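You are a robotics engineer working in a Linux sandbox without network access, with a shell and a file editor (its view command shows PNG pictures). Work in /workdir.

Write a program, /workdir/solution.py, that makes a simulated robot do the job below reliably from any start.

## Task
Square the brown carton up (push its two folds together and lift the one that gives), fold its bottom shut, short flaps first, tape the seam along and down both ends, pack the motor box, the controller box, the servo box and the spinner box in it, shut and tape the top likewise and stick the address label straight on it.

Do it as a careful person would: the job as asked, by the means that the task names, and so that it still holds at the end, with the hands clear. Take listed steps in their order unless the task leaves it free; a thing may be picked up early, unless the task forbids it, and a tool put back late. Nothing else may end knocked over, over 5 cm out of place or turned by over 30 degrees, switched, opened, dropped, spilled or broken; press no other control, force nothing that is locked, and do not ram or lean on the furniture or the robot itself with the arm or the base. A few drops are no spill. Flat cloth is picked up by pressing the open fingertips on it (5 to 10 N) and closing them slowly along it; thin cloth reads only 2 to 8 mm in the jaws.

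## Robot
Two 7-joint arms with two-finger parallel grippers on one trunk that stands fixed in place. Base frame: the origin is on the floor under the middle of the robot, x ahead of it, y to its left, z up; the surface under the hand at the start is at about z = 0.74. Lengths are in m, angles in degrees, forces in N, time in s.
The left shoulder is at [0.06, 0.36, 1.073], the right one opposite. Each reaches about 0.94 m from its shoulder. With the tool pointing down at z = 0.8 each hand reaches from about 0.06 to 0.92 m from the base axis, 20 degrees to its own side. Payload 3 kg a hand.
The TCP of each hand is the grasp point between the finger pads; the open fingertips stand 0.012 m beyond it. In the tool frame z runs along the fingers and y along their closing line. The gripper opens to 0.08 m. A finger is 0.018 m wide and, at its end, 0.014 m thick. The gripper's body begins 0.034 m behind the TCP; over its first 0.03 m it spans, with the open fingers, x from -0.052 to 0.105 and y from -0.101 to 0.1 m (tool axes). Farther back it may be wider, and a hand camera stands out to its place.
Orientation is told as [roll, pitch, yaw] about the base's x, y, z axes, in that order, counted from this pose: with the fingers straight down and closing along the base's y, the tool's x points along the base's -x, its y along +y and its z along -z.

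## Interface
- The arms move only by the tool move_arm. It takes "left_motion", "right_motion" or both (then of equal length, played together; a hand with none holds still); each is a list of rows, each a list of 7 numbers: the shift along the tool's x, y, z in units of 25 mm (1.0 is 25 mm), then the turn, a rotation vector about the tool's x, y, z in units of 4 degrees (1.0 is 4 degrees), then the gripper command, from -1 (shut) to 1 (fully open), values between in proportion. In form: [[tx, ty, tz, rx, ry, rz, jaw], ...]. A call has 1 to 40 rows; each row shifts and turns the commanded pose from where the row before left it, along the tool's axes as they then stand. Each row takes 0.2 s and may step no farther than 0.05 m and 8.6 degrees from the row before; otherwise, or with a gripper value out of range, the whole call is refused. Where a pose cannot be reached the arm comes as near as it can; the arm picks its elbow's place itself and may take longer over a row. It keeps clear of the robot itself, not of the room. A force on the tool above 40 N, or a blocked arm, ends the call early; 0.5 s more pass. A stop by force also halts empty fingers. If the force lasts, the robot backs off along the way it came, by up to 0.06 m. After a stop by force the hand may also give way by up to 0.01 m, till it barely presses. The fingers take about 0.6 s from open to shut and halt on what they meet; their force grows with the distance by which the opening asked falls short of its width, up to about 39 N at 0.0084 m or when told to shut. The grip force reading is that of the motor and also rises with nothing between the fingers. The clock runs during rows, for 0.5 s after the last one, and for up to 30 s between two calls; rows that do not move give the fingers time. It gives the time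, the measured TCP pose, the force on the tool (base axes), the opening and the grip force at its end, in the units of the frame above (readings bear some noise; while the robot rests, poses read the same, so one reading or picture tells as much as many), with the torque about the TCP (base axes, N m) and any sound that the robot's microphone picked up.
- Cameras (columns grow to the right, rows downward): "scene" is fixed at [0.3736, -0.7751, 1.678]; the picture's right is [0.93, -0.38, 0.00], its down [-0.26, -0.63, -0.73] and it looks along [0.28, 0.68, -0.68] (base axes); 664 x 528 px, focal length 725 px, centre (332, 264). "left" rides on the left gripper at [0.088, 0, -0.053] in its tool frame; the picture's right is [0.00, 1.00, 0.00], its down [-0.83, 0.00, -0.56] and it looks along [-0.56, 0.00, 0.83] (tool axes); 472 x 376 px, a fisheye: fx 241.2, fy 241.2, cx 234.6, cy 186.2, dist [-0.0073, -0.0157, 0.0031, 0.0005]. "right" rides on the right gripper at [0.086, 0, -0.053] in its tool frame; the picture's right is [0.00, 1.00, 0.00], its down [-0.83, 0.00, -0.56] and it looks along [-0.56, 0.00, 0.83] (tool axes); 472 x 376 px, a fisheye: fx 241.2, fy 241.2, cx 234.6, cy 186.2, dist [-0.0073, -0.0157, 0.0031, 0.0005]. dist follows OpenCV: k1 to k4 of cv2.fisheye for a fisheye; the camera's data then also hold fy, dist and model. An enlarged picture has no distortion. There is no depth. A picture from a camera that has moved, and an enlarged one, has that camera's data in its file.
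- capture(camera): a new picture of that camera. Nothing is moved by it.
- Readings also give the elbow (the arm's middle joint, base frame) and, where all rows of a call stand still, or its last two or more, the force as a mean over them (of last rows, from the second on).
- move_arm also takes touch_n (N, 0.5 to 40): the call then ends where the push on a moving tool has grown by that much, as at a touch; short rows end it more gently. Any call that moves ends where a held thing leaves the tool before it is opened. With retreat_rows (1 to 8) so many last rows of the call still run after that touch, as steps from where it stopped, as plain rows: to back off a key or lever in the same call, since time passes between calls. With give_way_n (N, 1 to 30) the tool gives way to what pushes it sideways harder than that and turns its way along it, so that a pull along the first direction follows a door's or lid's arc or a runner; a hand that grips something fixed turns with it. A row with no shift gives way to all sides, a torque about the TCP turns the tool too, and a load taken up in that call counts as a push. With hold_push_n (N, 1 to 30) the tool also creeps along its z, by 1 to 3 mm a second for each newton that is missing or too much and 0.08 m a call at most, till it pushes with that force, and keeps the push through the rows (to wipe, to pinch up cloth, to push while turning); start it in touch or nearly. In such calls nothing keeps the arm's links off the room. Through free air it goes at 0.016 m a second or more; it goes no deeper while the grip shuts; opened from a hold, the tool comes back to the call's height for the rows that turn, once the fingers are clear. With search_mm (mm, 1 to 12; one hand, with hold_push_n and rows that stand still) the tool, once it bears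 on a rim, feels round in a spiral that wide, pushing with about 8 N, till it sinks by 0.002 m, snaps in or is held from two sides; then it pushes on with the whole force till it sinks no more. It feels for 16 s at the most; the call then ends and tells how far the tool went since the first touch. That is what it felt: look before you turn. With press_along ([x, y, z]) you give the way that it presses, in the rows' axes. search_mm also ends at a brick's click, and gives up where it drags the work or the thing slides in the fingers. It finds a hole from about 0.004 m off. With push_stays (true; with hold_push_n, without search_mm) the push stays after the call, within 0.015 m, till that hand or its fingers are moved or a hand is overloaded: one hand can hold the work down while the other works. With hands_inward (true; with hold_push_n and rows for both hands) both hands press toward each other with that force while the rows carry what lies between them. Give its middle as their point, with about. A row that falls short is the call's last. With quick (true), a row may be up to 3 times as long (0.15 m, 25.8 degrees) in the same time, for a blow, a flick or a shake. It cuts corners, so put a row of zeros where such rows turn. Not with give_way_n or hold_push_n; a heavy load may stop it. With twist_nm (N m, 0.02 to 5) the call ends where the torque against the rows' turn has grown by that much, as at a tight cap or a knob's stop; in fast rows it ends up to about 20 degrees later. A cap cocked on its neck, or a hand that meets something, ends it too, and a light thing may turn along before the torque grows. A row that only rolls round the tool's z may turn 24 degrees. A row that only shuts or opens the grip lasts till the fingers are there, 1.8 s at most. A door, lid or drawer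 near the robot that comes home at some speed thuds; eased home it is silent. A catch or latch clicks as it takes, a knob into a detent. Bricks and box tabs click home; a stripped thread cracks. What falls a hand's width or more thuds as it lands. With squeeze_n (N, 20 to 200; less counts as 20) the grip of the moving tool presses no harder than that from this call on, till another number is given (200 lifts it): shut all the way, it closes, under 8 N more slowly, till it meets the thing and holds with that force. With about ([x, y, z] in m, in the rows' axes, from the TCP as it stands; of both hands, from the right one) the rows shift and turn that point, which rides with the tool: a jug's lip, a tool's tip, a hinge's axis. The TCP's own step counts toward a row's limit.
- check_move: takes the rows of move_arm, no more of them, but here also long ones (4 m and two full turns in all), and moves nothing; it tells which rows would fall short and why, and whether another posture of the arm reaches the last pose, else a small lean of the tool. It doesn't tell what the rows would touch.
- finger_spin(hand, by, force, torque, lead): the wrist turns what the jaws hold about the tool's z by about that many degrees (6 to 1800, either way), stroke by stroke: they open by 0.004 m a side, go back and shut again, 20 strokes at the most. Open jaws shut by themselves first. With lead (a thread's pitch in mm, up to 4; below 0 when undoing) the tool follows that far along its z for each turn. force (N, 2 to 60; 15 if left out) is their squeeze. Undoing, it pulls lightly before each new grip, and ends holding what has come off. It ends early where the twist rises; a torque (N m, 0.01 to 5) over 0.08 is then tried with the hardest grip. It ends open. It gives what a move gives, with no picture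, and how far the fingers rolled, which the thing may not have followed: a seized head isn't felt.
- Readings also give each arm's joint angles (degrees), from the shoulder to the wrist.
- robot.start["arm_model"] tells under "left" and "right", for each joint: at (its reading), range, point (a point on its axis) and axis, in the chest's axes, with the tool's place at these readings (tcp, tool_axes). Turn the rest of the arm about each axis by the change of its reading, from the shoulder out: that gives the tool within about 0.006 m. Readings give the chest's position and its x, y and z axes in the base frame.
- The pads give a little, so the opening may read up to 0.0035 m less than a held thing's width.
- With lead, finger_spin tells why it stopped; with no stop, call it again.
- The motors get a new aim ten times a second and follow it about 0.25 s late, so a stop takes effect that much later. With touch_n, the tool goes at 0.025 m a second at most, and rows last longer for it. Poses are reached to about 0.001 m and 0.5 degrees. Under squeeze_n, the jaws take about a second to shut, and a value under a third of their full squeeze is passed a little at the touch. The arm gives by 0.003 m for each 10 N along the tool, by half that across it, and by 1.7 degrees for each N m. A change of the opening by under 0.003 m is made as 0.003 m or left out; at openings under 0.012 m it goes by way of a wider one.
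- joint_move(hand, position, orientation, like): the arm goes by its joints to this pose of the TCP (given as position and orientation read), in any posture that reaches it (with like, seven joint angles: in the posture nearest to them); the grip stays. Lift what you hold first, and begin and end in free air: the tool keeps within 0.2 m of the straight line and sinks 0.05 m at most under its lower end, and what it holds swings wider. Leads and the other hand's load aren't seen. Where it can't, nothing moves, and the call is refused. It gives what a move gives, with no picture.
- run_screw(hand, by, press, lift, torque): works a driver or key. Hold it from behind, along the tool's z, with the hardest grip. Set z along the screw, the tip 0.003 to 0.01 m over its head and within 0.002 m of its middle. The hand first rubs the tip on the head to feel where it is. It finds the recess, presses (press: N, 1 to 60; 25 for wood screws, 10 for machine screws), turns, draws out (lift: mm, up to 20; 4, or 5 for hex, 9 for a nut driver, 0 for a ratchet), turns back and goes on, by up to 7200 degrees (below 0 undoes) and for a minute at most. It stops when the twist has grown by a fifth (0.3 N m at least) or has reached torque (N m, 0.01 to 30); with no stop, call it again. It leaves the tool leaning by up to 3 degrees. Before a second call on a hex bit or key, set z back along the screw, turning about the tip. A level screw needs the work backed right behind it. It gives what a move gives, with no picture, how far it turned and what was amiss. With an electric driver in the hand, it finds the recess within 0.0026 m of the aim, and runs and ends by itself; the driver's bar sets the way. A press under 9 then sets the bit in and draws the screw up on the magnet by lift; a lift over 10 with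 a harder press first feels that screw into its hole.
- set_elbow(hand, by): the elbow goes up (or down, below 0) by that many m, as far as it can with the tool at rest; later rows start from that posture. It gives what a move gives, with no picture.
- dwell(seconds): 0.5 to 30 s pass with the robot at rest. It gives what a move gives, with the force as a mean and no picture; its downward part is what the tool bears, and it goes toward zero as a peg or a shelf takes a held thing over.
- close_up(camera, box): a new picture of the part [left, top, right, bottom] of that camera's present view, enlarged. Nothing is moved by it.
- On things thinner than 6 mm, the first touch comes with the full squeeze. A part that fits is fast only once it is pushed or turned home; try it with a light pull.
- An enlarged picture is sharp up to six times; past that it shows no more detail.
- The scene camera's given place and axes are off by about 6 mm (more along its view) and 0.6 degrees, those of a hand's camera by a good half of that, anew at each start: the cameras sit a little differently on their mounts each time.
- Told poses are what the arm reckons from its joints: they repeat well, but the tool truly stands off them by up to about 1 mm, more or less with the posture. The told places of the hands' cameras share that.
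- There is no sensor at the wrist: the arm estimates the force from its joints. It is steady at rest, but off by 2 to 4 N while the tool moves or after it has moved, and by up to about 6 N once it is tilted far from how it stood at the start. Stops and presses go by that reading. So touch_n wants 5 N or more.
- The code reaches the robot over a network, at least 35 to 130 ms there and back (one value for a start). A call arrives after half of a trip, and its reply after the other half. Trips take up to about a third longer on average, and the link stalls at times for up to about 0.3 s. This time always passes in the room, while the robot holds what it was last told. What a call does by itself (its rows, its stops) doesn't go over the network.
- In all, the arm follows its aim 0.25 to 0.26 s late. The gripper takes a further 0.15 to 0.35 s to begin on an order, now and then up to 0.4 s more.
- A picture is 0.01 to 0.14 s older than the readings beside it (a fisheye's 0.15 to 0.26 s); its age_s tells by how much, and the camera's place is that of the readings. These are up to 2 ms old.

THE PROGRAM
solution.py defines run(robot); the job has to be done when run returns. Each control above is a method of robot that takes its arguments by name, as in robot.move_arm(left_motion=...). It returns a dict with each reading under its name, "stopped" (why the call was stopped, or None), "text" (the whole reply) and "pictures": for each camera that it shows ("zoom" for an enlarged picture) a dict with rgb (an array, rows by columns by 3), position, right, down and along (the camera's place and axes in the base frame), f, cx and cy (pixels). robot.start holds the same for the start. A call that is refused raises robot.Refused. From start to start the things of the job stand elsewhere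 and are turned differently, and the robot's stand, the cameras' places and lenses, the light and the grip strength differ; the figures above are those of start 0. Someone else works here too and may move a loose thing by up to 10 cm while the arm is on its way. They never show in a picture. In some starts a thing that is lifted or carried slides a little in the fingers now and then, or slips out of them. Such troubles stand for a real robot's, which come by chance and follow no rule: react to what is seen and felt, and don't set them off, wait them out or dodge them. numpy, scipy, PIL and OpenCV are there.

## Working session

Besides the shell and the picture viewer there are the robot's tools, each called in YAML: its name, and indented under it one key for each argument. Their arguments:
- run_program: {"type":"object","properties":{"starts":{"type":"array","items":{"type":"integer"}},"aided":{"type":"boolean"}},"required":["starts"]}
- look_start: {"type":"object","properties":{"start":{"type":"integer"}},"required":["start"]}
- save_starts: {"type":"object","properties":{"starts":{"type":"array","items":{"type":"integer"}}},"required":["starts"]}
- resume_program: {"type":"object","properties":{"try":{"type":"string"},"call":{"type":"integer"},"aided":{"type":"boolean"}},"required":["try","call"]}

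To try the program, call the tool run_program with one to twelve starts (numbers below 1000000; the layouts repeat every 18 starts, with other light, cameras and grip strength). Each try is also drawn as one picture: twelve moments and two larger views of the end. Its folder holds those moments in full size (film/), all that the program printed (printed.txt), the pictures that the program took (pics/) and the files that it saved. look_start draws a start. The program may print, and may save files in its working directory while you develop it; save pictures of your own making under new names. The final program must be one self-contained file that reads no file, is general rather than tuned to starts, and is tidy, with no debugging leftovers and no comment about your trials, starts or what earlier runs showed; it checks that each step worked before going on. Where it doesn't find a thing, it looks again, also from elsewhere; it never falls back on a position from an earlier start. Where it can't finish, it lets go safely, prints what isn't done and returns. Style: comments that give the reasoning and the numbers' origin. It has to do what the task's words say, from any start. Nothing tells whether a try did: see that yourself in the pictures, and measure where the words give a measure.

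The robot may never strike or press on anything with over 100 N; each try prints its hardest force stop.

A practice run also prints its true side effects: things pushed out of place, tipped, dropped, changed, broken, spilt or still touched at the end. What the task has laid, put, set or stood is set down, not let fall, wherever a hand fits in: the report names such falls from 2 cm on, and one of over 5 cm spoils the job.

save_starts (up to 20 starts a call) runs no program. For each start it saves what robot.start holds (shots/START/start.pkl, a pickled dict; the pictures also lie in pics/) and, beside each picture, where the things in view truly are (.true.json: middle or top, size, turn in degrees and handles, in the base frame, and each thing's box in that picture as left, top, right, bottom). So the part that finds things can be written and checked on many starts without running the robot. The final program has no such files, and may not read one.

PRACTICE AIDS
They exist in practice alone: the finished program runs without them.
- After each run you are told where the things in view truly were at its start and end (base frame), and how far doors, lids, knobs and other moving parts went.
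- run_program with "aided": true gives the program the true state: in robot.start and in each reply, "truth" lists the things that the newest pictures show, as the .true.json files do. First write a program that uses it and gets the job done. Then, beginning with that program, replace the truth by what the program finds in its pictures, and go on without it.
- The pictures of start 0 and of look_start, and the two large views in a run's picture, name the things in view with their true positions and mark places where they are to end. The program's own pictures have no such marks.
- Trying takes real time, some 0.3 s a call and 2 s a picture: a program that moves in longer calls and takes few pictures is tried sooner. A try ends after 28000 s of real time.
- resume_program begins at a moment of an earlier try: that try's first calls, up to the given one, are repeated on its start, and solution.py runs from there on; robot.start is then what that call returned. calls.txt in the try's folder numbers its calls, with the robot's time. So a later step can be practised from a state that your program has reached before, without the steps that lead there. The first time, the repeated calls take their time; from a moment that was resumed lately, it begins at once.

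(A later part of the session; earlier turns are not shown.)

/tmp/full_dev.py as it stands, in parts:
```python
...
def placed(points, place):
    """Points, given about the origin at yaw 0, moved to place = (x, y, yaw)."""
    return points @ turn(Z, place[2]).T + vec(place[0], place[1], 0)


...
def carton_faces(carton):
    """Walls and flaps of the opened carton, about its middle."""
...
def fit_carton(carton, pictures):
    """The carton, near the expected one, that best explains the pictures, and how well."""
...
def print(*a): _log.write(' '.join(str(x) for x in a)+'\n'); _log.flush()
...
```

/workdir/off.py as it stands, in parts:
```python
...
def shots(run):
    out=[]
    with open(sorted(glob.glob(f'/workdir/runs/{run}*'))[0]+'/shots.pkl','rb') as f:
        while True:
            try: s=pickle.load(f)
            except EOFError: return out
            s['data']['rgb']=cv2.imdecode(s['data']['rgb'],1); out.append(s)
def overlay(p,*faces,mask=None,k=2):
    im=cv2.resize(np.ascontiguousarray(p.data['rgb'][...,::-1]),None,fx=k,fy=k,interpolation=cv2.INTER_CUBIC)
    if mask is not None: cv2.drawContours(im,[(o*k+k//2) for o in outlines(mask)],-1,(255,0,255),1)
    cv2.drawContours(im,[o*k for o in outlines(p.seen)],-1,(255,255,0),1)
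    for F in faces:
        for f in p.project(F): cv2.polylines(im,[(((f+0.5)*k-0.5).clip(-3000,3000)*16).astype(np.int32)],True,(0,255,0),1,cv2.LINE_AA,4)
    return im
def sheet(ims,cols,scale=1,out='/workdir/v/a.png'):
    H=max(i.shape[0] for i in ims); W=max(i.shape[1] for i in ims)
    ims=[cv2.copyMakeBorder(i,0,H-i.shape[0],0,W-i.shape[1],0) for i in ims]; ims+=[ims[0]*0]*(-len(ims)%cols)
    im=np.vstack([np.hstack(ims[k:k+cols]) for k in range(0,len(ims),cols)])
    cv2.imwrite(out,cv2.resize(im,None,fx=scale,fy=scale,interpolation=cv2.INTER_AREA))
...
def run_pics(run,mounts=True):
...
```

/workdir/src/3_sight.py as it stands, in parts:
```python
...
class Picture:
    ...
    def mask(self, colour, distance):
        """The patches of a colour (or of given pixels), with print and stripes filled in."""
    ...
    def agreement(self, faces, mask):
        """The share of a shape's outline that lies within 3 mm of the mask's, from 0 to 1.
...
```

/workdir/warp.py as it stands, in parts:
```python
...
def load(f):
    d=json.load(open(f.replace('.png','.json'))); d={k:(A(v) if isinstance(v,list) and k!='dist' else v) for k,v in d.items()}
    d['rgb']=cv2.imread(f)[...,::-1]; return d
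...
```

```bash
cd /workdir && sed -n 1,133p src/4_eyes.py; sed -n 195,324p src/4_eyes.py
```

```text
# ---- the things, measured on them ----

Box = namedtuple('Box', 'colour size')   # size: width, length, height
BOXES = {'motor box': Box('green', (0.052, 0.085, 0.038)),
         'controller box': Box('yellow', (0.045, 0.095, 0.024)),
         'servo box': Box('blue', (0.048, 0.062, 0.030)),
         'spinner box': Box('red', (0.044, 0.044, 0.040))}

# The carton: half its length and width between the middles of the walls, and its flaps.
HALF_LONG, HALF_WIDE, WALL, FLAP, BOARD = 0.112, 0.077, 0.097, 0.075, 0.0035
OUTER_LONG, OUTER_WIDE = HALF_LONG + BOARD / 2, HALF_WIDE + BOARD / 2
SLOT = 0.003           # a flap ends this far short of the corner
SHORT_DROP = 0.004     # the short flaps' creases lie this much nearer the middle than the long
RIM_ON_FLAPS = TABLE + FLAP + WALL   # height of the long creases while it stands on open flaps
RIM_ON_BOTTOM = TABLE + 0.098        # and once it stands on its shut bottom

# The flat carton about its middle, with x from the fold that stays down to the fold that
# lifts. Beneath lie a long and then a short wall, on top a short and then a long one.
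FLAT_HALF = vec(0.1865, 0.124)
FLAT_SLOT = -0.035     # where the slots between the upper flaps show
FLAT = np.concatenate([cuboid(Block(vec(x, 0, TABLE + z), np.eye(3), vec(*half))) for x, z, half in (
    (-0.075, 0.0018, (0.108, 0.124, 0.0018)), (0.075, 0.011, (0.108, 0.124, 0.0018)),
    (-0.11, 0.0035, (0.0765, 0.049, 0.0035)), (0.11, 0.009, (0.0765, 0.049, 0.0035)),
    (0, 0.006, (0.183, 0.1205, 0.002)))])

# The tape gun as it lies, about the middle of its roll, with x along the handle to the nose.
# It is held at the handle's front end, nearest its weight. Even there a weak grip lets the nose
# droop till the handle meets the hand's camera, so the hand leans that far from the start.
GUN_GRIP = Pose(vec(-0.072, -0.025, 0.766), turn(Y, -16.5) @ DOWN, 0.05)
GUN_ROLLER, ROLLER = vec(0.106, -0.06, 0.769), 0.012   # the roller's middle and its radius
GUN_PARTS = {'handle': Block(vec(-0.123, -0.025, 0.769), np.eye(3), vec(0.064, 0.0105, 0.015)),
             'roll': Block(vec(0, 0, 0.769), np.eye(3), vec(0.054, 0.054, 0.029)),
             'nose': Block(vec(0.075, -0.04, 0.769), turn(Z, -35), vec(0.05, 0.022, 0.029))}
GUN_RED = np.concatenate([cuboid(GUN_PARTS['handle']), disc(vec(0.001, 0.002, 0.797), 0.036)])
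# Dropped, it may come to stand on its roller and the handle's end, or land on its other side,
# where a plate hides all but a sliver of the red hub. Both are given about the handle's middle.
STANDING_GUN = {'handle': Block(vec(0, 0, TABLE + 0.018), turn(Y, -7), vec(0.064, 0.015, 0.0105)),
                'roll': Block(vec(0.119, 0, TABLE + 0.058), np.eye(3), vec(0.054, 0.029, 0.054)),
                'nose': Block(vec(0.2, 0, TABLE + 0.03), np.eye(3), vec(0.045, 0.029, 0.03))}
FLIPPED_GUN = {'handle': Block(vec(0, 0, 0.767), np.eye(3), vec(0.058, 0.0105, 0.015)),
               'roll': Block(vec(0.129, -0.025, 0.769), np.eye(3), vec(0.054, 0.054, 0.029)),
               'nose': Block(vec(0.204, 0.015, 0.769), turn(Z, 35), vec(0.05, 0.022, 0.029))}
FLIPPED_RED = np.concatenate([cuboid(FLIPPED_GUN['handle']),
                              np.minimum(disc(vec(0.129, -0.025, 0.79), 0.036), vec(1, -0.044, 1))])
# For each way that it may lie: its red parts, its blocks, and the point to aim a camera at.
Attitude = namedtuple('Attitude', 'red parts middle')
GUN = {'lying': Attitude(GUN_RED, GUN_PARTS, vec(-0.055, -0.02, 0.77)),
       'standing': Attitude(cuboid(STANDING_GUN['handle']), STANDING_GUN, vec(0.06, 0, 0.77)),
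       'flipped': Attitude(FLIPPED_RED, FLIPPED_GUN, vec(0.06, -0.005, 0.77))}

# The label about its middle, with x from its free edge back over the feeder.
LABEL_LENGTH, LABEL_Z = 0.09, TABLE + 0.075
LABEL = quads([[(x * 0.045, y * 0.03, LABEL_Z) for x, y in CORNERS]])
LABEL_HELD = 0.033   # once it is pinched, its middle lies this far beyond the fingertips
# Only the part that lies on the dark feeder stands out; the rest overhangs the grey table.
LABEL_BACK = LABEL * vec(0.6, 1, 1) + 0.018 * X
FEEDER = Block(vec(0.0445, 0, TABLE + 0.037), np.eye(3), vec(0.0535, 0.059, 0.037))

# The leaflet leans back 30 degrees. Its drawings and its blank places, as (from its left
# edge, up from its foot).
LEAFLET_WIDTH, LEAFLET_HEIGHT, LEAFLET_UP = 0.42, 0.305, vec(sin(30), 0, cos(30))
DRAWINGS = vec([0.058, 0.215], [0.159, 0.225], [0.26, 0.22], [0.36, 0.23], [0.058, 0.13],
               [0.159, 0.135], [0.26, 0.115], [0.109, 0.048], [0.31, 0.042])
BLANKS = vec([0.36, 0.135], [0.21, 0.045], [0.028, 0.045], [0.392, 0.045], [0.33, 0.287],
             [0.11, 0.287], [0.36, 0.11], [0.36, 0.16], [0.185, 0.045], [0.235, 0.045])

ANYWHERE = (vec(0.62, -0.05), 0.7)   # a circle round the whole table


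def moved_block(block, place):
    return Block(placed(block.centre, place), turn(Z, place[2]) @ block.R, block.half)


# The opened carton. Its seam runs along the x of place. rim is the height of the long creases,
# or None while it still lies on a long wall. shear leans the short walls away from square.
# short holds the angles of the upper flaps at +x and -x, long those at +y and -y: 0 is in
# line with the wall, 90 shut.
Carton = namedtuple('Carton', 'place rim shear short long')


def carton_faces(carton):
    """Walls and flaps of the opened carton, about its middle."""
    rim = carton.rim or RIM_ON_FLAPS
    across = (HALF_WIDE + BOARD / 2) * vec(sin(carton.shear), cos(carton.shear), 0)
    along = (HALF_LONG + BOARD / 2) * X
    corners = []
    for middle, side, angle, drop in zip((along, -along, across, -across), (across, across, along, along),
                                         (*carton.short, *carton.long), (SHORT_DROP, SHORT_DROP, 0, 0)):
        # The walls meet by their inner edges, and the flaps end shorter still.
        wall, edge = side - BOARD * unit(side), side - (BOARD + SLOT) * unit(side)
        inward = unit(vec(-side[1], side[0], 0))
        inward = -inward * np.sign(inward @ middle)
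        crease, foot = middle + (rim - drop) * Z, middle + (rim - WALL + drop) * Z
        tip = crease + FLAP * (sin(angle) * inward + cos(angle) * Z)
        ground = middle + min(TABLE + drop, foot[2]) * Z
        corners += [[a - half, a + half, b + half, b - half]
                    for a, b, half in ((foot, crease, wall), (crease, tip, edge), (ground, foot, edge))]
    faces = quads(corners)
    if carton.rim is None:
        faces = (faces - (rim - WALL / 2) * Z) @ turn(X, 90).T + (TABLE + across[1]) * Z
    return faces


def carton_blocks(carton):
    """Blocks round the opened carton's body and each of its upper flaps."""
    faces = carton_faces(carton)
    # Of each side's three faces the second is its upper flap.
    parts = [(np.delete(faces, np.s_[1::3], 0), np.eye(3))]
    parts += [(flap, frame(flap[RIM // 4 - 1] - flap[0], flap[RIM // 2] - flap[0]))
              for flap in faces[1::3]]
    blocks = []
    for points, R in parts:
        local = points.reshape(-1, 3) @ R
        low, high = local.min(0) - BOARD / 2, local.max(0) + BOARD / 2
        blocks.append(moved_block(Block(R @ (low + high) / 2, R, (high - low) / 2), carton.place))
    return blocks


def fit_carton(carton, pictures):
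    """The carton, near the expected one, that best explains the pictures, and how well."""
    def carton_at(x):
        return Carton(x[:3], carton.rim, x[3], x[4:6], x[6:])

    def shape(x):
        return placed(carton_faces(carton_at(x)), x[:3])
    views = [(picture, picture.mask('card', 0.4), shape) for picture in pictures]
    # Flaps that have not been folded yet stay in line with their walls.
    flaps = [0.5 if abs(angle) < 5 else 8 for angle in (*carton.short, *carton.long)]
    x = fit([*carton.place, carton.shear, *carton.short, *carton.long], [0.02, 0.02, 5, 6, *flaps],
            views, 0.024)
    return np.mean([picture.agreement(shape(x), mask) for picture, mask, _ in views]), carton_at(x)


    def picture(self, hand, data):
        return Picture(data, self.arms.pose(hand), self.mount[hand], self.white[hand])

    def glance(self, hand):
        self.arms.wait(0.5)   # a picture is up to 0.26 s old, so the arm must have come to rest
        return self.picture(hand, self.arms.call('capture', camera=hand)['pictures'][hand])

    def zoom(self, hand, target, radius):
        """An enlarged picture of a ball round the target, from where the hand is."""
        self.arms.wait(0.5)
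        tool, first = self.arms.pose(hand), self.first[hand]
        ball = target + radius * np.vstack([np.eye(3), -np.eye(3), [*product((-0.58, 0.58), repeat=3)]])
        uv = first.project(first.tool.p + (ball - tool.p) @ tool.R @ first.tool.R.T)
        uv = uv.clip(0, vec(*first.shape[::-1]))
        box = [int(edge) for edge in (*uv.min(0), *uv.max(0))]
        if min(box[2] - box[0], box[3] - box[1]) < 16:
            return self.glance(hand)
        return self.picture(hand, self.arms.call('close_up', camera=hand, box=box)['pictures']['zoom'])

    def aim(self, hand, target, offsets, ups=(-X, Y, -Y, X)):
        """Put the camera at the first handy offset from the target, with one of ups upward.

        The target comes 14 degrees above the picture's middle, clear of the fingers."""
        options = []
        for offset, up in product(offsets, ups):
            axes = frame(-offset, np.cross(-up, -offset)) @ turn(X, -14)
            R = axes @ CAMERA_AXES.T
            pose = Pose(target + offset - R @ CAMERA_AT, R)
            if self.arms.gap(self.arms.swept(hand, [pose])) > 0.015:
                options.append(self.arms.choose(hand, [pose]))
                if options[-1][0] > 0.45:
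                    break
        merit, q = max(options, key=lambda option: option[0], default=(-1, None))
        if merit <= 0.1:
            raise Trouble(f'the {hand} camera cannot be brought to look at {target.round(2)}')
        self.arms.fly(hand, q)

    def look(self, hand, target, radius, distance, aside=0.0):
        """An enlarged picture from above; slanted toward the shoulder if reach requires it."""
        home = unit((SHOULDERS[hand] - target) * vec(1, 1, 0))
        self.aim(hand, target, [distance * unit(cos(slant) * Z + sin(slant) * home + aside * np.cross(Z, home))
                                for slant in (8, 25, 40)])
        return self.zoom(hand, target, radius)

    def sweep(self, shift=0.0):
        """Wide pictures that cover the table between them, from places varied by shift."""
        pictures = []
        for hand, target, offset in (('right', vec(0.45, -0.2, TABLE), vec(0.05, -0.05, 0.42)),
                                     ('right', vec(0.72, -0.2, TABLE), vec(-0.2, -0.03, 0.42)),
                                     ('left', vec(0.72, 0.27, TABLE), vec(-0.2, 0.03, 0.42))):
            self.aim(hand, target + shift * vec(1, SIDE[hand], 0), [offset], (-X,))
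            pictures.append(self.glance(hand))
        return pictures

    # ---- the cameras' own errors ----

    def calibrate(self, hand, place):
        """Find how a camera sits on its hand, from the flat carton seen in three attitudes.

        The carton's size gives the error along the view, the turns between the views the rest."""
        middle = vec(*place[:2], TABLE)
        self.mount[hand] = np.zeros(6)
        views = []
        for up in (-X, turn(Z, 80) @ -X, turn(Z, -80) @ -X):
            # Standing off toward the picture's top keeps the hand upright and the views apart.
            self.aim(hand, middle, [0.34 * Z + aside * up for aside in (0.1, 0.0, -0.1)],
                     (up, turn(Z, 25) @ up, turn(Z, -25) @ up))
            picture = self.zoom(hand, middle, 0.24)
            mask = picture.mask('card', 0.36)
            # Someone may have moved the carton meanwhile; then the views do not belong together.
            if picture.match(placed(FLAT, place), mask) < 0.7:
                raise Trouble('the flat carton is not where it was seen')

            def seen_from_mount(x, picture=picture):
                R = picture.tool.R
                swing = Rotation.from_rotvec(R @ x[3:6], degrees=True).as_matrix()
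                return picture.position + (placed(FLAT, x[6:]) - picture.position - R @ x[:3]) @ swing
            views.append((picture, mask, seen_from_mount))
        # The robot's description puts the errors near 4 mm and 0.35 degrees.
        x = fit([0] * 6 + [*place], [0.004] * 3 + [0.35] * 3 + [0.02, 0.02, 5], views)
        if min(picture.agreement(shape(x), mask) for picture, mask, shape in views) < 0.7:
            raise Trouble(f'the views of the {hand} camera do not agree')
        self.mount[hand] = x[:6]

    # ---- what stands still ----

    def find_wall(self, picture):
        """The left wall's foot is the darkest straight line on that side of the table."""
        x, y = np.linspace(0.4, 0.85, 40), np.arange(0.42, 0.75, 0.002)
        best = (0, None, None)
        for yaw in np.arange(-5, 5.1, 1):
            grid = np.stack(np.broadcast_arrays(x, y[:, None] + (x - 0.65) * sin(yaw), TABLE), -1)
            uv = picture.project(grid)
            values = np.where(sample(picture.seen, uv) > 0.99, sample(picture.value, uv), 1)
            dip = np.median(np.minimum(values[:-20], values[20:]) - values[10:-10], axis=1)
            best = max(best, (dip.max(), y[10 + dip.argmax()], yaw), key=lambda line: line[0])
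        if best[0] > 0.04:
            self.arms.room['left wall'] = upright_block(0.65, best[1] + 0.1, best[2], (2, 0.2, 1.5))

    def find_leaflet(self, pictures):
        """Place the leaflet where its drawings are brown and its blank places are not."""
        around = vec([0, 0], [0.018, 0], [-0.018, 0], [0, 0.018], [0, -0.018])
        feet = vec(*product(np.arange(0.7, 1.05, 0.005), np.arange(-0.3, 0.25, 0.005), [TABLE]))

        def brownness(spots, yaw):
            board = (LEAFLET_WIDTH / 2 - spots[:, :1]) * Y + spots[:, 1:] * LEAFLET_UP
            total = count = 0
            for picture in pictures:
                uv = picture.project(feet[:, None] + board @ turn(Z, yaw).T)
                brown = picture.saturation.clip(0, 0.2) * (np.abs(picture.hue - 30) < 20)
                seen = sample(picture.seen, uv)
                total, count = total + (sample(brown, uv) * seen).sum(1), count + seen.sum(1)
            return total / (count + 0.2 * len(spots))
        yaws = np.arange(-24, 25, 3)
        scores = vec(*[brownness((DRAWINGS[:, None] + around).reshape(-1, 2), yaw) - brownness(BLANKS, yaw)
                       for yaw in yaws])
        if scores.max() < 0.07:
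            raise Trouble('the leaflet is not to be seen')
        # Many places score nearly alike. Their mean is steady to 7 mm, once its bias (measured
        # against true places) is taken off.
        i, j = np.nonzero(scores > 0.93 * scores.max())
        self.enter_leaflet(vec(*feet[j, :2].mean(0), yaws[i].mean()) - vec(0.012, -0.008, 2.3))

    def enter_leaflet(self, place):
        """All behind the board counts as taken, since its prop stands there."""
        R = frame(LEAFLET_UP, X)
        self.arms.room['leaflet'] = moved_block(
            Block(TABLE * Z + R @ vec(0.09, 0, LEAFLET_HEIGHT / 2 - 0.05), R,
                  vec(0.1, LEAFLET_WIDTH / 2 + 0.005, LEAFLET_HEIGHT / 2 + 0.06)), place)
        # The leaflet is 0.193 m deep, and the far wall cannot be nearer than its back corners.
```

```bash
cd /workdir && sed -n 436,518p src/4_eyes.py; cat t9.py; python3 - <<'EOF'
import pickle
f=open('runs/081_start12/shots.pkl','rb'); L=[]
try:
    while 1: L.append(pickle.load(f))
except EOFError: pass
print([(s['n'],s['hand'][0]) for s in L if 195<s['n']<250])
EOF
```

```text
    def unmoved(self, hand, faces, colour, tolerance):
        """Whether a last glance, from where the hand waits, still shows a shape in its place."""
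        middle = faces.mean((0, 1))
        # Measured anew in the very place that a glance doubted, it was the glance that erred.
        if np.linalg.norm(middle - self.doubted) < tolerance:
            return True
        picture = self.glance(hand)
        mask = picture.mask(colour, np.linalg.norm(middle - picture.position))

        def shape(x):
            return placed(faces - middle * vec(1, 1, 0), (*middle[:2] + x[:2], x[2]))
        found = shape(fit([0, 0, 0], (0.01, 0.01, 3), [(picture, mask, shape)]))
        drawn = picture.draw(found) & picture.seen
        if (np.count_nonzero(drawn & mask) > 0.7 * np.count_nonzero(drawn)
                and np.linalg.norm(found - faces, axis=-1).mean() < tolerance):
            return True
        self.doubted = middle
        return False

    # ---- the opened carton ----

    def enter_carton(self, *states):
        """Make the carton an obstacle, in each state that it may be in."""
        self.forget('carton')
        for index, block in enumerate(block for carton in states for block in carton_blocks(carton)):
            self.arms.room[f'carton {index}'] = block

    def measure(self, *states):
        """Fit each likely state of the carton to a slanting view from either side.

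        Returns the best agreement and the carton that has it."""
        carton = states[0]
        self.enter_carton(*states)
        middle = vec(*carton.place[:2], ((carton.rim or RIM_ON_BOTTOM) + FLAP + TABLE) / 2)
        self.views = []
        for hand, side in SIDE.items():
            ways = [turn(Z, side * bearing) @ X for bearing in (125, 110, 140)]
            self.aim(hand, middle, [0.28 * way + 0.27 * Z for way in ways], ways[:1])
            self.views.append(self.zoom(hand, middle, 0.2))
        return max((fit_carton(state, self.views) for state in states), key=lambda found: found[0])

    def locate_carton(self, *states):
        """Measure the carton. If it is not where it was, search the table for it."""
        for shift in (0.0, 0.04, -0.04):
            # A right fit agrees along 80 % of the outline or more, a misplaced one along half.
            agreement, carton = self.measure(*states)
            if agreement > 0.7:
                self.enter_carton(carton)
                return carton
            # On its side and without tape, it may have sagged to any angle.
            shapes = [*states, *[state._replace(shear=shear) for state in states[:2] if state.rim is None
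                                 for shear in (25, 45, 65)]]
            match, index, place = search(self.sweep(shift), 'card', [*map(carton_faces, shapes)], ANYWHERE)
            if match > 0.4:
                yaw = shapes[index].place[2] + wrap(place[2] - shapes[index].place[2], 180)
                states = [state._replace(place=vec(*place[:2], yaw), shear=shapes[index].shear)
                          for state in states]
        raise Trouble('the carton is not to be found as it was left')

    def seam_shows(self, carton):
        """Whether the latest pictures of the carton show tape along most of its top."""
        return np.mean([shows_tape(picture, carton, x, 0) for picture in self.views
                        for x in np.linspace(-0.09, 0.09, 7)]) > 0.7

    def untaped(self, carton):
        """Look at the shut carton from beyond each end. Returns the parts that show no tape."""
        bare = []
        for hand, end, name in (('right', 1, 'far'), ('left', -1, 'near')):
            edge = placed(vec(end * (HALF_LONG - 0.03), 0, top_of(carton)), carton.place)
            out = end * turn(Z, carton.place[2]) @ X
            self.aim(hand, edge, [turn(Z, -aside) @ out * far + high * Z
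                                  for aside in (0, 25, 45) for far, high in ((0.16, 0.2), (0.12, 0.22))])
            picture = self.zoom(hand, edge, 0.12)
            if not all(shows_tape(picture, carton, end * OUTER_LONG, down) for down in (0.016, 0.029)):
                bare.append(f'the {name} end')
            # Glare on the top may hide the tape in one view, so there any view counts.
            if not all(any(shows_tape(view, carton, end * x, 0) for view in (picture, *self.views))
                       for x in np.linspace(0, 0.096, 5)):
                bare.append(f"the seam's {name} half")
        return bare

    # ---- the label, off its feeder ----

from off import *
import sys
S=shots(sys.argv[1]); ns=[int(a) for a in sys.argv[2:]]
sheet([cv2.resize(x['data']['rgb'][...,::-1],(400,320)) for x in S if x['n'] in ns],3)
[(203, 'l'), (206, 'r'), (222, 'l'), (227, 'r'), (231, 'r'), (234, 'r'), (237, 'l'), (240, 'l'), (244, 'r'), (248, 'r')]
```

```bash
cd /workdir && sed -n 135,388p src/2_arms.py
```

```text
        step and swing bound a row of 0.2 s. Returns whether the touch asked for in the
        options ended the motion; any other stop raises Trouble."""
        rows = {hand: [self.aim[hand]] for hand in ways}
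        for goals in zip(*ways.values()):
            count = max(steps_between(rows[hand][-1], goal, step, swing)
                        for hand, goal in zip(ways, goals))
            for hand, goal in zip(ways, goals):
                rows[hand] += between(rows[hand][-1], goal, count)
        for first in range(0, len(rows[hand]) - 1, 40):
            motions = {}
            for hand, poses in rows.items():
                part = poses[first:first + 41]
                motions[hand + '_motion'] = [
                    [*map(float, a.R.T @ (b.p - a.p) / 0.025),
                     *map(float, turn_between(a.R, b.R) / 4),
                     float(np.clip(2 * b.jaw / OPEN - 1, -1, 1))] for a, b in zip(part, part[1:])]
            try:
                reply = self.call('move_arm', **motions, **options)
            except self.robot.Refused as refusal:
                raise Trouble(f'a motion was refused: {refusal}') from None
            why = reply['stopped'] or ('out of reach' in reply['text'] and 'out of reach')
            for hand, poses in rows.items():
                self.aim[hand] = poses[first:first + 41][-1]
                if why or 'hold_push_n' in options:
                    self.settle(hand)
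            if why and 'touch_n' in options and 'changed by' in why:
                return True
            if why:
                raise Trouble(why)
        return False

    def go(self, hand, *poses, **options):
        return self.move({hand: poses}, **options)

    def nudge(self, hand, by, **options):
        return self.go(hand, shifted(self.aim[hand], by), **options)

    def jaws(self, hand, opening, **options):
        self.go(hand, self.aim[hand]._replace(jaw=opening), **options)

    def press(self, hand, way, force, reach):
        """Creep from free air along a unit vector, reach m at most, till the push is force.

        Single readings at rest are steadier than the robot's own touch stop, and gentler."""
        start, free = self.aim[hand].p, self.force(hand)
        while (missing := force - (free - self.force(hand)) @ way) > 1.5:
            if (self.aim[hand].p - start) @ way > reach:
                raise Trouble(f'the {hand} hand feels nothing where it should press')
            self.nudge(hand, way * min(missing / STIFFNESS, 0.003))

    def rub(self, hand, by, step, way, force, free):
        """Shift a hand while the robot keeps it pressed along a unit vector.

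        The robot goes by its own reading, so the error that it had in free air is added."""
        self.nudge(hand, by, step=step, hold_push_n=float(max(force - free @ way, 1)),
                   press_along=(way @ self.aim[hand].R).tolist())

    # ---- what a posture would touch ----

    def tool_spheres(self, hand, jaw=None):
        own = hand_spheres(self.width(hand) if jaw is None else jaw)
        return np.vstack([own, self.load[hand]])

    def body(self, hand, q):
        """Centres (n, spheres, 3) and radii of the links, then the hand, in postures q."""
        tool = self.tool_spheres(hand)
        links = np.r_[LINK_SPHERES[:, 0].astype(int), [7] * len(tool)]
        spheres = np.vstack([LINK_SPHERES[:, 1:] * vec(1, -SIDE[hand], 1, 1), tool])
        origins, axes = chain(hand, q)
        centres = origins[:, links] + np.einsum('nsij,sj->nsi', axes[:, links], spheres[:, :3])
        return centres, spheres[:, 3]

    def blocks(self, ignore=()):
        return [block for name, block in self.room.items() if not name.startswith(tuple(ignore))]

    def own_gap(self, centres, radii):
        """Gap between the hand with its load and the same arm's upper part."""
        hand = len(LINK_SPHERES) - 2
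        return sphere_gap(centres[:, :UPPER_ARM], radii[:UPPER_ARM], centres[:, hand:], radii[hand:])

    def flight_gap(self, hand, q):
        """Least gap of the whole arm, in each posture, to the room and to the other arm."""
        centres, radii = self.body(hand, q)
        other = self.body(OTHER[hand], self.joints(OTHER[hand])[None])
        return np.min([clearance(self.blocks(), centres[:, 2:], radii[2:]),
                       sphere_gap(centres, radii, *other) - 0.01,
                       self.own_gap(centres, radii)], axis=0)

    def swept(self, hand, poses):
        """The spheres (n, 4) of a hand and its load in all of these poses."""
        return np.vstack([carried(self.tool_spheres(hand, pose.jaw), pose) for pose in poses])

    def gap(self, spheres, ignore=()):
        """Least gap of spheres (n, 4) to the things not ignored."""
        return float(clearance(self.blocks(ignore), spheres[:, :3], spheres[:, 3]))

    # ---- choosing postures ----

    def postures(self, hand, stroke, ignore=()):
        """Postures in which a stroke (a list of poses) can be begun, with a merit for each.

        Each is followed through the stroke as the arm would. Merit 1 means ample room to
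        joint limits, singularities and obstacles; under 0, the stroke cannot be made.
        Returns merits (n) and the postures at the stroke's poses (n, poses, 7), best first."""
        reach = stroke[0].p - SHOULDERS[hand]
        natural = vec(-SIDE[hand] * heading(reach), 25, 0, 110, 0, 60, -45)
        seeds = natural + vec(70, 50, 90, 45, 135, 45, 150) * self.random.uniform(-1, 1, (120, 7))
        q, miss = pursue(hand, np.vstack([self.joints(hand), seeds]), stroke[0], 25)
        path, at_poses = [q[miss < 5e-4]], [0]
        for a, b in zip(stroke, stroke[1:]):
            for pose in between(a, b, steps_between(a, b, 0.04, 12)):
                if len(path[-1]):
                    q, miss = pursue(hand, path[-1], pose, 3)
                    path = [earlier[miss < 0.002] for earlier in path + [q]]
            at_poses.append(len(path) - 1)
        path = np.stack(path, 1)
        if not len(path):
            return np.empty(0), path
        q = path.reshape(-1, 7)
        centres, radii = self.body(hand, q)
        links = slice(2, len(LINK_SPHERES))
        J = jacobian(hand, *chain(hand, q))
        margins = np.stack([
            (np.minimum(q - RANGES[:, 0], RANGES[:, 1] - q).min(1) - 1) / 14,
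            (140 - q[:, 5]) / 15,     # bent back farther, the hand's camera meets the forearm
            np.sqrt(np.linalg.eigvalsh(J @ np.swapaxes(J, 1, 2))[:, 0].clip(0)) / 0.07,
            clearance(self.blocks(ignore), centres[:, links], radii[links]) / 0.04,
            self.own_gap(centres, radii) / 0.04], -1).reshape(len(path), -1, 5).min(1).clip(max=1)
        # Among equals, take what is near the present posture and keeps the elbow high.
        detour = np.abs(path[:, 0] - self.joints(hand)).mean(1) + np.abs(path[:, 0, 2]) / 3
        merits = margins.min(1) * (0.7 + 0.3 * margins.mean(1)) * np.exp(-detour / 600)
        order = np.argsort(-merits)
        return merits[order], path[order][:, at_poses]

    def apart(self, hand, paths, other_paths):
        """Least gap (n, m) between the arms for each pairing of their paths of postures."""
        def spheres(arm, q):
            moments = np.linspace(0, q.shape[1] - 1, 12).round().astype(int)
            centres, radii = self.body(arm, q[:, moments].reshape(-1, 7))
            return centres.reshape(len(q), 12, -1, 3), radii
        (a, a_radii), (b, b_radii) = spheres(hand, paths), spheres(OTHER[hand], other_paths)
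        return sphere_gap(a[:, None], a_radii, b[None], b_radii).min(-1)

    def choose(self, hand, stroke, ignore=(), alone=False):
        """The best merit and starting posture for one arm's stroke while the other stays."""
        merits, paths = self.postures(hand, stroke, ignore)
        if not len(merits):
            return -1.0, None
        if not alone:
            gaps = self.apart(hand, paths, self.joints(OTHER[hand])[None, None])[:, 0]
            merits = np.minimum(merits, (gaps - 0.01) / 0.05 + 0.01 * merits)
        return merits.max(), paths[merits.argmax(), 0]

    def begin(self, hand, stroke, ignore=()):
        """Bring a hand to the first pose of a stroke, in a posture that lasts to its end."""
        merit, q = self.choose(hand, stroke, ignore)
        if merit <= 0:
            raise Trouble(f'the {hand} arm has no posture for its next stroke')
        self.fly(hand, q)
        self.arrive({hand: stroke})

    def arrive(self, strokes):
        """Make up the last millimetres after a flight, and give the fingers time to get there."""
        self.move({hand: [stroke[0]] * 3 for hand, stroke in strokes.items()})

    def choose_both(self, strokes, ignore=()):
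        """The best merit and starting postures for strokes that the two arms make together."""
        found = [self.postures(hand, strokes[hand], ignore) for hand in SIDE]
        if not all(len(merits) for merits, _ in found):
            return -1.0, None
        (left_merits, left), (right_merits, right) = [(m[:24], p[:24]) for m, p in found]
        own = np.minimum.outer(left_merits, right_merits)
        merits = (np.minimum(own, (self.apart('left', left, right) + 0.005) / 0.06)
                  + 0.02 * own * np.add.outer(left_merits, right_merits).clip(0))
        i, j = np.unravel_index(merits.argmax(), merits.shape)
        return merits[i, j], {'left': left[i, 0], 'right': right[j, 0]}

    def begin_both(self, strokes, ignore=()):
        merit, goals = self.choose_both(strokes, ignore)
        if merit <= 0:
            raise Trouble('the arms have no postures for their next stroke')
        # The arm whose goal is freer goes first; the other makes way if it has to.
        first = max(SIDE, key=lambda hand: self.flight_gap(hand, goals[hand][None])[0])
        if self.flight_gap(first, goals[first][None])[0] < 0.01:
            self.park(OTHER[first])
        for hand in (first, OTHER[first]):
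            self.fly(hand, goals[hand])
        self.arrive(strokes)

    def park(self, hand):
        """High above the table's near corner, out of the other arm's way."""
        self.begin(hand, [Pose(vec(0.45, 0.33 * SIDE[hand], 1.1), DOWN)])

    # ---- free flight ----

    def route(self, hand, start, goal):
        """Postures joined by straight, free joint motions (two random trees, then shortcuts)."""
        ends = self.flight_gap(hand, np.array([start, goal]))

        def free(a, b):
            q = np.linspace(a, b, int(np.abs(b - a).max() / 2.5) + 2)
            # Close to an end that is itself tight, it is enough not to come any nearer.
            allowed = np.minimum(*[gap - 0.002 + 0.0006 * np.abs(q - end).max(1)
                                   for gap, end in zip(ends, (start, goal))])
            return (self.flight_gap(hand, q) > allowed.clip(max=FLIGHT_GAP)).all()

        if free(start, goal):
            return [start, goal]
        trees = [[[start]], [[goal]]]     # each node is kept as its way from the root
        for attempt in range(2500):
            own, far = trees[attempt % 2], trees[1 - attempt % 2]
            target = start + (goal - start) * self.random.uniform()
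            target = target + self.random.normal(0, 25 + attempt / 20, 7)
            target = np.clip(target, RANGES[:, 0] + 5, RANGES[:, 1] - 5)
            way = min(own, key=lambda nodes: np.abs(nodes[-1] - target).sum())
            stride = target - way[-1]
            node = way[-1] + stride * min(1, self.random.uniform(10, 45) / np.abs(stride).max())
            if not free(way[-1], node):
                continue
            own.append(way + [node])
            rest = min(far, key=lambda nodes: np.abs(nodes[-1] - node).sum())
            if free(node, rest[-1]):
                nodes = (own[-1] + rest[::-1])[::-1 if attempt % 2 else 1]
                short, i = [start], 0
                while i < len(nodes) - 1:
                    i = next(j for j in range(len(nodes) - 1, i, -1)
                             if j == i + 1 or free(nodes[i], nodes[j]))
                    short.append(nodes[i])
                return short
        raise Trouble(f'the {hand} arm finds no free way')

    def fly(self, hand, goal):
        """Go to a posture by joint moves, each so short that the robot has no choice of path.

        Where the robot refuses one, the rest is planned anew, in shorter strides."""
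        for stride in (50, 25, 12):
            nodes = self.route(hand, self.joints(hand), goal)
            with suppress(self.robot.Refused):
                for a, b in zip(nodes, nodes[1:]):
                    for q in np.linspace(a, b, int(np.ceil(np.abs(b - a).max() / stride)) + 1)[1:]:
                        self.take_posture(hand, q)
                return
        raise Trouble(f'the robot refuses the way of the {hand} arm')

    def take_posture(self, hand, q):
        origins, axes = chain(hand, q[None])
        angles = Rotation.from_matrix(axes[0, 7] @ DOWN).as_euler('xyz', degrees=True)
        reply = self.call('joint_move', hand=hand, position=origins[0, 7].tolist(),
                          orientation=angles.tolist(), like=q.tolist())
        self.settle(hand)
        if reply['stopped']:
            raise Trouble(reply['stopped'])
```

```bash
cd /workdir && cat off.py | head -60; python3 t9.py 081_start12 203 206 222 227
```

```text
# offline helpers: exec the src parts, load pictures
import glob,pickle,json,os,time
for f in sorted(glob.glob('/workdir/src/[0-9]*.py')): exec(compile(open(f).read(),f,'exec'))
np.set_printoptions(precision=4,suppress=True,linewidth=200)
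from lay import layout
def white_of(rgb):
    g=np.asarray(rgb,float)[40:240,90:380].reshape(-1,3); g=g[g.mean(1)>np.median(g.mean(1))]; return np.median(g,0)
def start_pics(i):
    s=pickle.load(open(f'/workdir/shots/{i}/start.pkl','rb')); out={}
    for h in SIDE:
        R=Rotation.from_euler('xyz',s[h+'_orientation'],degrees=True).as_matrix()@DOWN
        out[h]=Picture(s['pictures'][h],Pose(vec(*s[h+'_position']),R,0.08),np.zeros(6),white_of(s['pictures'][h]['rgb']))
    return out
def shots(run):
    out=[]
    with open(sorted(glob.glob(f'/workdir/runs/{run}*'))[0]+'/shots.pkl','rb') as f:
        while True:
            try: s=pickle.load(f)
            except EOFError: return out
            s['data']['rgb']=cv2.imdecode(s['data']['rgb'],1); out.append(s)
def overlay(p,*faces,mask=None,k=2):
    im=cv2.resize(np.ascontiguousarray(p.data['rgb'][...,::-1]),None,fx=k,fy=k,interpolation=cv2.INTER_CUBIC)
    if mask is not None: cv2.drawContours(im,[(o*k+k//2) for o in outlines(mask)],-1,(255,0,255),1)
    cv2.drawContours(im,[o*k for o in outlines(p.seen)],-1,(255,255,0),1)
    for F in faces:
        for f in p.project(F): cv2.polylines(im,[(((f+0.5)*k-0.5).clip(-3000,3000)*16).astype(np.int32)],True,(0,255,0),1,cv2.LINE_AA,4)
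    return im
def sheet(ims,cols,scale=1,out='/workdir/v/a.png'):
    H=max(i.shape[0] for i in ims); W=max(i.shape[1] for i in ims)
    ims=[cv2.copyMakeBorder(i,0,H-i.shape[0],0,W-i.shape[1],0) for i in ims]; ims+=[ims[0]*0]*(-len(ims)%cols)
    im=np.vstack([np.hstack(ims[k:k+cols]) for k in range(0,len(ims),cols)])
    cv2.imwrite(out,cv2.resize(im,None,fx=scale,fy=scale,interpolation=cv2.INTER_AREA))
class FA:
    def __init__(s): s.room={}
def fake_eyes():
    e=Eyes.__new__(Eyes); e.arms=FA(); e.places={}; e.sizes={n:b.size for n,b in BOXES.items()}; return e
def run_pics(run,mounts=True):
    "shots of a run as Pictures (with the mounts that its log reports)"
    d=sorted(glob.glob(f'/workdir/runs/{run}*'))[0]; mount={h:np.zeros(6) for h in SIDE}
    lines=list(open(d+'/log.txt'))
    if not any(l.startswith('mount') for l in lines):
        for f in sorted(glob.glob(f'/workdir/runs/*_start{d.split("start")[-1]}/log.txt')):
            if f<d: lines+=[l for l in open(f) if l.startswith('mount')]
    for l in lines:
        if l.startswith('mount') and mounts: mount[l.split()[1]]=np.array(l[l.index('[')+1:l.index(']')].split(),float)*[1e-3,1e-3,1e-3,1,1,1]
    white={h:white_of(cv2.imread(glob.glob(f'/workdir/runs/*_start{d.split("start")[-1]}/pics/000_{h}.png')[0])[...,::-1]) for h in SIDE}
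    S=shots(run)
    for s in S:
        if s['hand'] in SIDE: s['pic']=Picture(s['data'],Pose(*s['pose']),mount[s['hand']],white[s['hand']])
    return S
TRUE={'flat':'brown carton','gun':'red tape gun','label':'address label'}
def true_place(T,n):
    t=T.get(TRUE.get(n,n))
    if not t: return None
    y=t['yaw']+(90 if n=='label' else 0); c=vec(*t['centre'])+turn(Z,y)@{'flat':vec(0.075,0,0),'gun':vec(0.035,0.007,0)}.get(n,vec(0,0,0))
    return vec(c[0],c[1],y)
def true_carton(T,rim):
    f,b=T['brown carton'],T['brown carton back wall']; g=lambda n:T.get('brown carton '+n,{}).get('now',0)
    c=(vec(*f['centre'])+vec(*b['centre']))/2; e='bottom' if rim==RIM_ON_FLAPS else 'top'
    return Carton(vec(c[0],c[1],f['yaw']),rim,90-g('left wall'),(g(f'right {e} flap'),g(f'left {e} flap')),(g(f'back {e} flap'),g(f'front {e} flap')))
```

View /workdir/v/a.png

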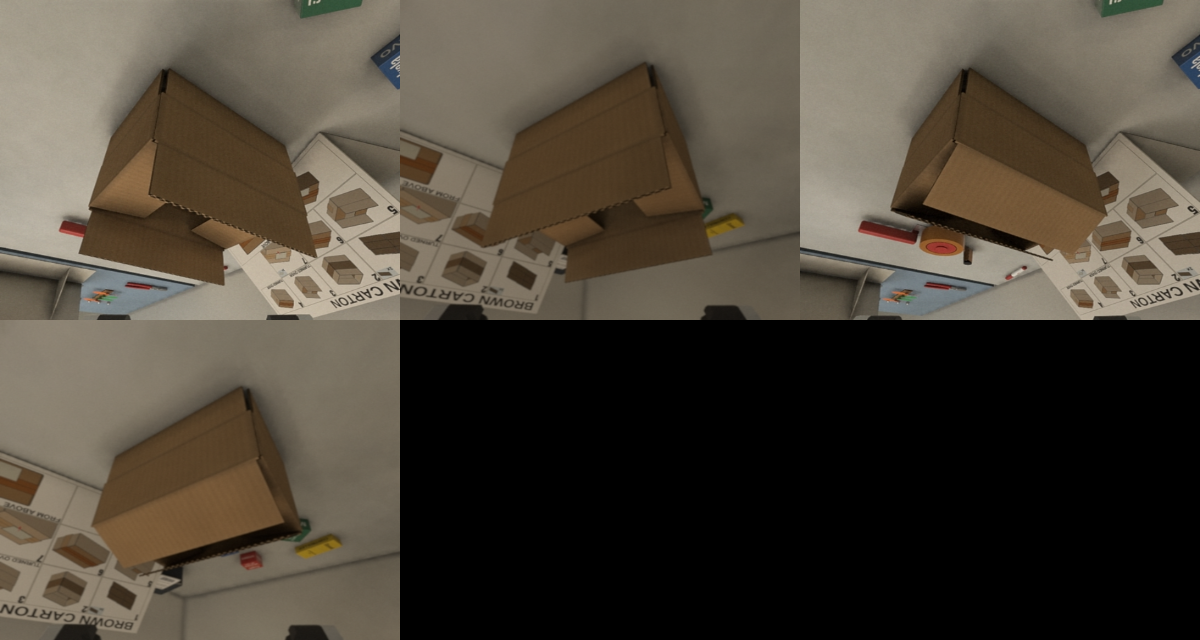

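```bash
cd /workdir && sed -n 1,238p src/3_sight.py | sed -n '1,175p'; cat > t10.py <<'EOF'
from off import *
import sys
S=run_pics(sys.argv[1]); ns=[int(a) for a in sys.argv[2:4]]
P=[s['pic'] for s in S if s['n'] in ns]
c=eval(sys.argv[4])
m,f=fit_carton(c,P); print(m,f)
F=placed(carton_faces(f),f.place)
for p in P: print(p.agreement(F,p.mask('card',0.4)))
sheet([overlay(p,F,mask=p.mask('card',0.4),k=1) for p in P],2)
EOF
python3 t10.py 081_start12 222 227 "Carton(vec(0.589,-0.011,-2),RIM_ON_FLAPS,0,(98,98),(38,38))"
```

```text
# ======================================================================================
# Sight: things are found by their colour and measured by fitting their outline
# ======================================================================================

# Hue range and least saturation of each colour, with the grey table balanced to white.
# The ranges lie round the things' hues: card 32, tape 26, boxes 49, 149, 217 and 3.
COLOURS = {'card': (15, 41, 0.22), 'yellow': (41, 70, 0.4), 'green': (100, 185, 0.08),
           'blue': (195, 240, 0.22), 'red': (-25, 13, 0.3), 'slate': (190, 250, 0.07)}
GLOSSY = ('yellow', 'green', 'blue', 'red')
# Where a hand camera sits and how it is turned (tool frame), from the robot's description.
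CAMERA_AT = vec(0.087, 0, -0.053)
CAMERA_AXES = frame(vec(-0.56, 0, 0.83), Y)
RIM = 48   # points round each face of a shape


def sample(image, uv):
    """An image's values at points (..., 2) between its pixels."""
    points = np.asarray(uv, np.float32)
    grid = points.reshape(-1, points.shape[-2], 2)
    values = cv2.remap(np.asarray(image, np.float32), grid, None, cv2.INTER_LINEAR,
                       borderMode=cv2.BORDER_REPLICATE)
    return values.reshape(points.shape[:-1])


def signed_distance(mask):
    """Pixels from a mask's outline, negative inside."""
    inside = cv2.distanceTransform(mask.astype(np.uint8), cv2.DIST_L2, 0)
    outside = cv2.distanceTransform((~mask).astype(np.uint8), cv2.DIST_L2, 0)
    return np.where(mask, 0.5 - inside, outside - 0.5).clip(-200, 200)


def outlines(mask):
    return cv2.findContours(mask.astype(np.uint8), cv2.RETR_EXTERNAL, cv2.CHAIN_APPROX_NONE)[0]


class Picture:
    """A hand camera's picture, with the camera's corrected place and the picture's colours."""

    def __init__(self, data, tool, mount, white):
        self.data, self.tool = data, tool
        # mount is the camera's error on the hand: a shift and a turn, in the tool frame.
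        swing = Rotation.from_rotvec(tool.R @ mount[3:], degrees=True).as_matrix()
        self.position = data['position'] + tool.R @ mount[:3]
        self.axes = swing @ np.column_stack([data['right'], data['down'], data['along']])
        self.f, self.centre = data['f'], vec(data['cx'], data['cy'])
        self.lens = None
        if data.get('model') == 'fisheye':
            angles = np.linspace(0, 1.5, 300)
            self.lens = angles, angles * np.polyval([*data['dist'][::-1], 1], angles ** 2)

        rgb = cv2.GaussianBlur(np.asarray(data['rgb'], np.float32), (0, 0), 0.8) / white
        self.shape = rgb.shape[:2]
        self.value = rgb.mean(-1)
        # The 0.08 keeps the grain of dark pixels from counting as colour.
        warm = (rgb[..., 0] - rgb[..., 1:].mean(-1)) / (self.value + 0.08)
        green = cos(30) * (rgb[..., 1] - rgb[..., 2]) / (self.value + 0.08)
        self.hue = (np.degrees(np.arctan2(green, warm)) + 60) % 360 - 60
        self.saturation = np.hypot(warm, green)

        # Rays that cross the fingers' plane outside the jaws, or the gripper's body, show
        # the hand itself; those over 58 degrees off the axis show the lens's black rim.
        rays = self.rays(np.dstack(np.mgrid[:self.shape[0], :self.shape[1]][::-1]))
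        local, eye = rays @ tool.R, (self.position - tool.p) @ tool.R
        _, y, z = np.moveaxis(eye + local * (eye[0] / np.maximum(-local[..., :1], 1e-6)), -1, 0)
        self.seen = ~(((z < TIP + 0.008) & (np.abs(y) > tool.jaw / 2 - 0.006)) | (z < -0.028))
        self.seen &= local @ CAMERA_AXES[:, 2] > cos(58)
        self.seen[[0, -1]] = self.seen[:, [0, -1]] = False

    def project(self, points):
        local = (points - self.position) @ self.axes
        if self.lens is None:
            return self.centre + self.f * local[..., :2] / np.maximum(local[..., 2:], 0.01)
        off = np.linalg.norm(local[..., :2], axis=-1, keepdims=True) + 1e-9
        radius = np.interp(np.arctan2(off, local[..., 2:]), *self.lens)
        return self.centre + self.f * radius * local[..., :2] / off

    def rays(self, uv):
        flat = (uv - self.centre) / self.f
        off = np.linalg.norm(flat, axis=-1, keepdims=True) + 1e-9
        angle = np.arctan(off) if self.lens is None else np.interp(off, *self.lens[::-1])
        return np.concatenate([flat / off * np.sin(angle), np.cos(angle)], -1) @ self.axes.T

    def on_level(self, uv, z):
        """Where the rays through these pixels come down to height z."""
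        rays = self.rays(uv)
        return self.position + rays * (z - self.position[2]) / np.minimum(rays[..., 2:], -0.01)

    def coloured(self, colour):
        low, high, least = COLOURS[colour]
        saturation = self.saturation * ((self.hue > low) & (self.hue < high) & self.seen)
        if colour in GLOSSY:
            # The lamps' glare adds white: at 1.1 times the table's brightness it leaves the hue,
            # but less than half the saturation.
            saturation = saturation * ((self.value / 0.7) ** 2).clip(1, 2.5)
        # Edges are blurred: they lie where the colour has fallen to about 0.4 of that beside them.
        beside = cv2.dilate(saturation.astype(np.float32), np.ones((9, 9)))
        return (saturation > 0.4 * beside) & (beside > least)

    def mask(self, colour, distance):
        """The patches of a colour (or of given pixels), with print and stripes filled in."""
        pixels = self.coloured(colour) if isinstance(colour, str) else colour
        size = int(0.011 * self.f / distance) | 1
        mask = cv2.medianBlur(pixels.astype(np.uint8), 3)
        mask = cv2.morphologyEx(mask, cv2.MORPH_CLOSE,
                                cv2.getStructuringElement(cv2.MORPH_ELLIPSE, (size, size)))
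        return cv2.drawContours(mask, outlines(mask), -1, 1, -1) > 0

    def draw(self, faces):
        """The mask that a shape (faces, points, 3) would leave."""
        mask = np.zeros(self.shape, np.uint8)
        for face in (self.project(faces).clip(-2000, 2000) * 16).round().astype(np.int32):
            cv2.fillPoly(mask, [face], 1, shift=4)
        return mask > 0

    def cover(self, faces, mask):
        """The share of a shape that lies on a mask."""
        drawn = self.draw(faces)
        return np.count_nonzero(drawn & mask) / max(np.count_nonzero(drawn), 1)

    def match(self, faces, mask):
        """How well a shape and the patches that it touches cover each other, from 0 to 1."""
        drawn = self.draw(faces)
        count, patches = cv2.connectedComponents(mask.astype(np.uint8))
        touched = np.bincount(patches[drawn], minlength=count) > 0
        touched[0] = False
        # What cannot be seen counts half against it.
        either = ((touched[patches] | drawn) & self.seen).sum() + (drawn & ~self.seen).sum() / 2
        return (drawn & mask & self.seen).sum() / max(either, 1)

    def agreement(self, faces, mask):
        """The share of a shape's outline that lies within 3 mm of the mask's, from 0 to 1.

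        Unlike match, it suffers little when something of the same colour shows behind."""
        distance = np.linalg.norm(faces.mean((0, 1)) - self.position)
        found = outlines(self.mask(self.draw(faces), distance))
        if not found:
            return 0.0
        u, v = np.vstack(found)[:, 0].T
        seen = cv2.erode(self.seen.astype(np.uint8), np.ones((5, 5)))[v, u] > 0
        near = np.abs(signed_distance(mask)[v, u]) < 1 + 0.003 * self.f / distance
        return (near & seen).sum() / (seen.sum() + (~seen).sum() / 2)


def outline_at(mask):
    """A function that gives, at pixels uv, the distance from a mask's outline and its slope."""
    field = cv2.GaussianBlur(signed_distance(mask), (0, 0), 0.7)
    down, across = np.gradient(cv2.GaussianBlur(field, (0, 0), 1.5))
    return lambda uv: (sample(field, uv), np.stack([sample(across, uv), sample(down, uv)], -1))


def fit(guess, spread, views, slack=0.016):
    """Adjust parameters till each shape's outline lies on that of its mask.

    views holds (picture, mask, function from parameters to faces); spread says how far each
    parameter may be off. Points farther than slack from the mask's outline count less, and
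    slack shrinks to 2 mm, so that hidden or merged parts end up with no say."""
    guess, spread = np.array(guess, float), np.array(spread, float)
    found = [outline_at(mask) for _, mask, _ in views]
    x = guess.copy()
    for scale in np.maximum(slack * 0.75 ** np.arange(14), 0.002):
        rows, misses = [np.eye(len(x))], [(x - guess) / spread]
        for (picture, _, shape), observed in zip(views, found):
            faces = shape(x)
            uv = picture.project(faces)
            depth, outward = outline_at(picture.draw(faces))(uv)
            miss, slope = observed(uv)
            # Points count that are on the shape's outline, in view, and face as the mask's edge.
            seen = sample(cv2.erode(picture.seen.astype(np.uint8), np.ones((5, 5))), uv) > 0.99
            use = (depth > -1.5) & seen & ((outward * slope).sum(-1) > 0.2)
            if not use.any():
                continue
            metres = np.linalg.norm(faces[use] - picture.position, axis=1) / picture.f
            miss = miss[use] * metres
            moved = np.array([picture.project(shape(x + d)[use]) - uv[use]
                              for d in np.diag(spread) / 1000]) * 1000
0.6456090258661498 Carton(place=array([ 0.5899, -0.0116, -2.5295]), rim=0.9119999999999999, shear=np.float64(1.266799564107697), short=array([97.9301, 98.0013]), long=array([38.4253, 44.0915]))
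0.6277915632754343
0.6634264884568651
```

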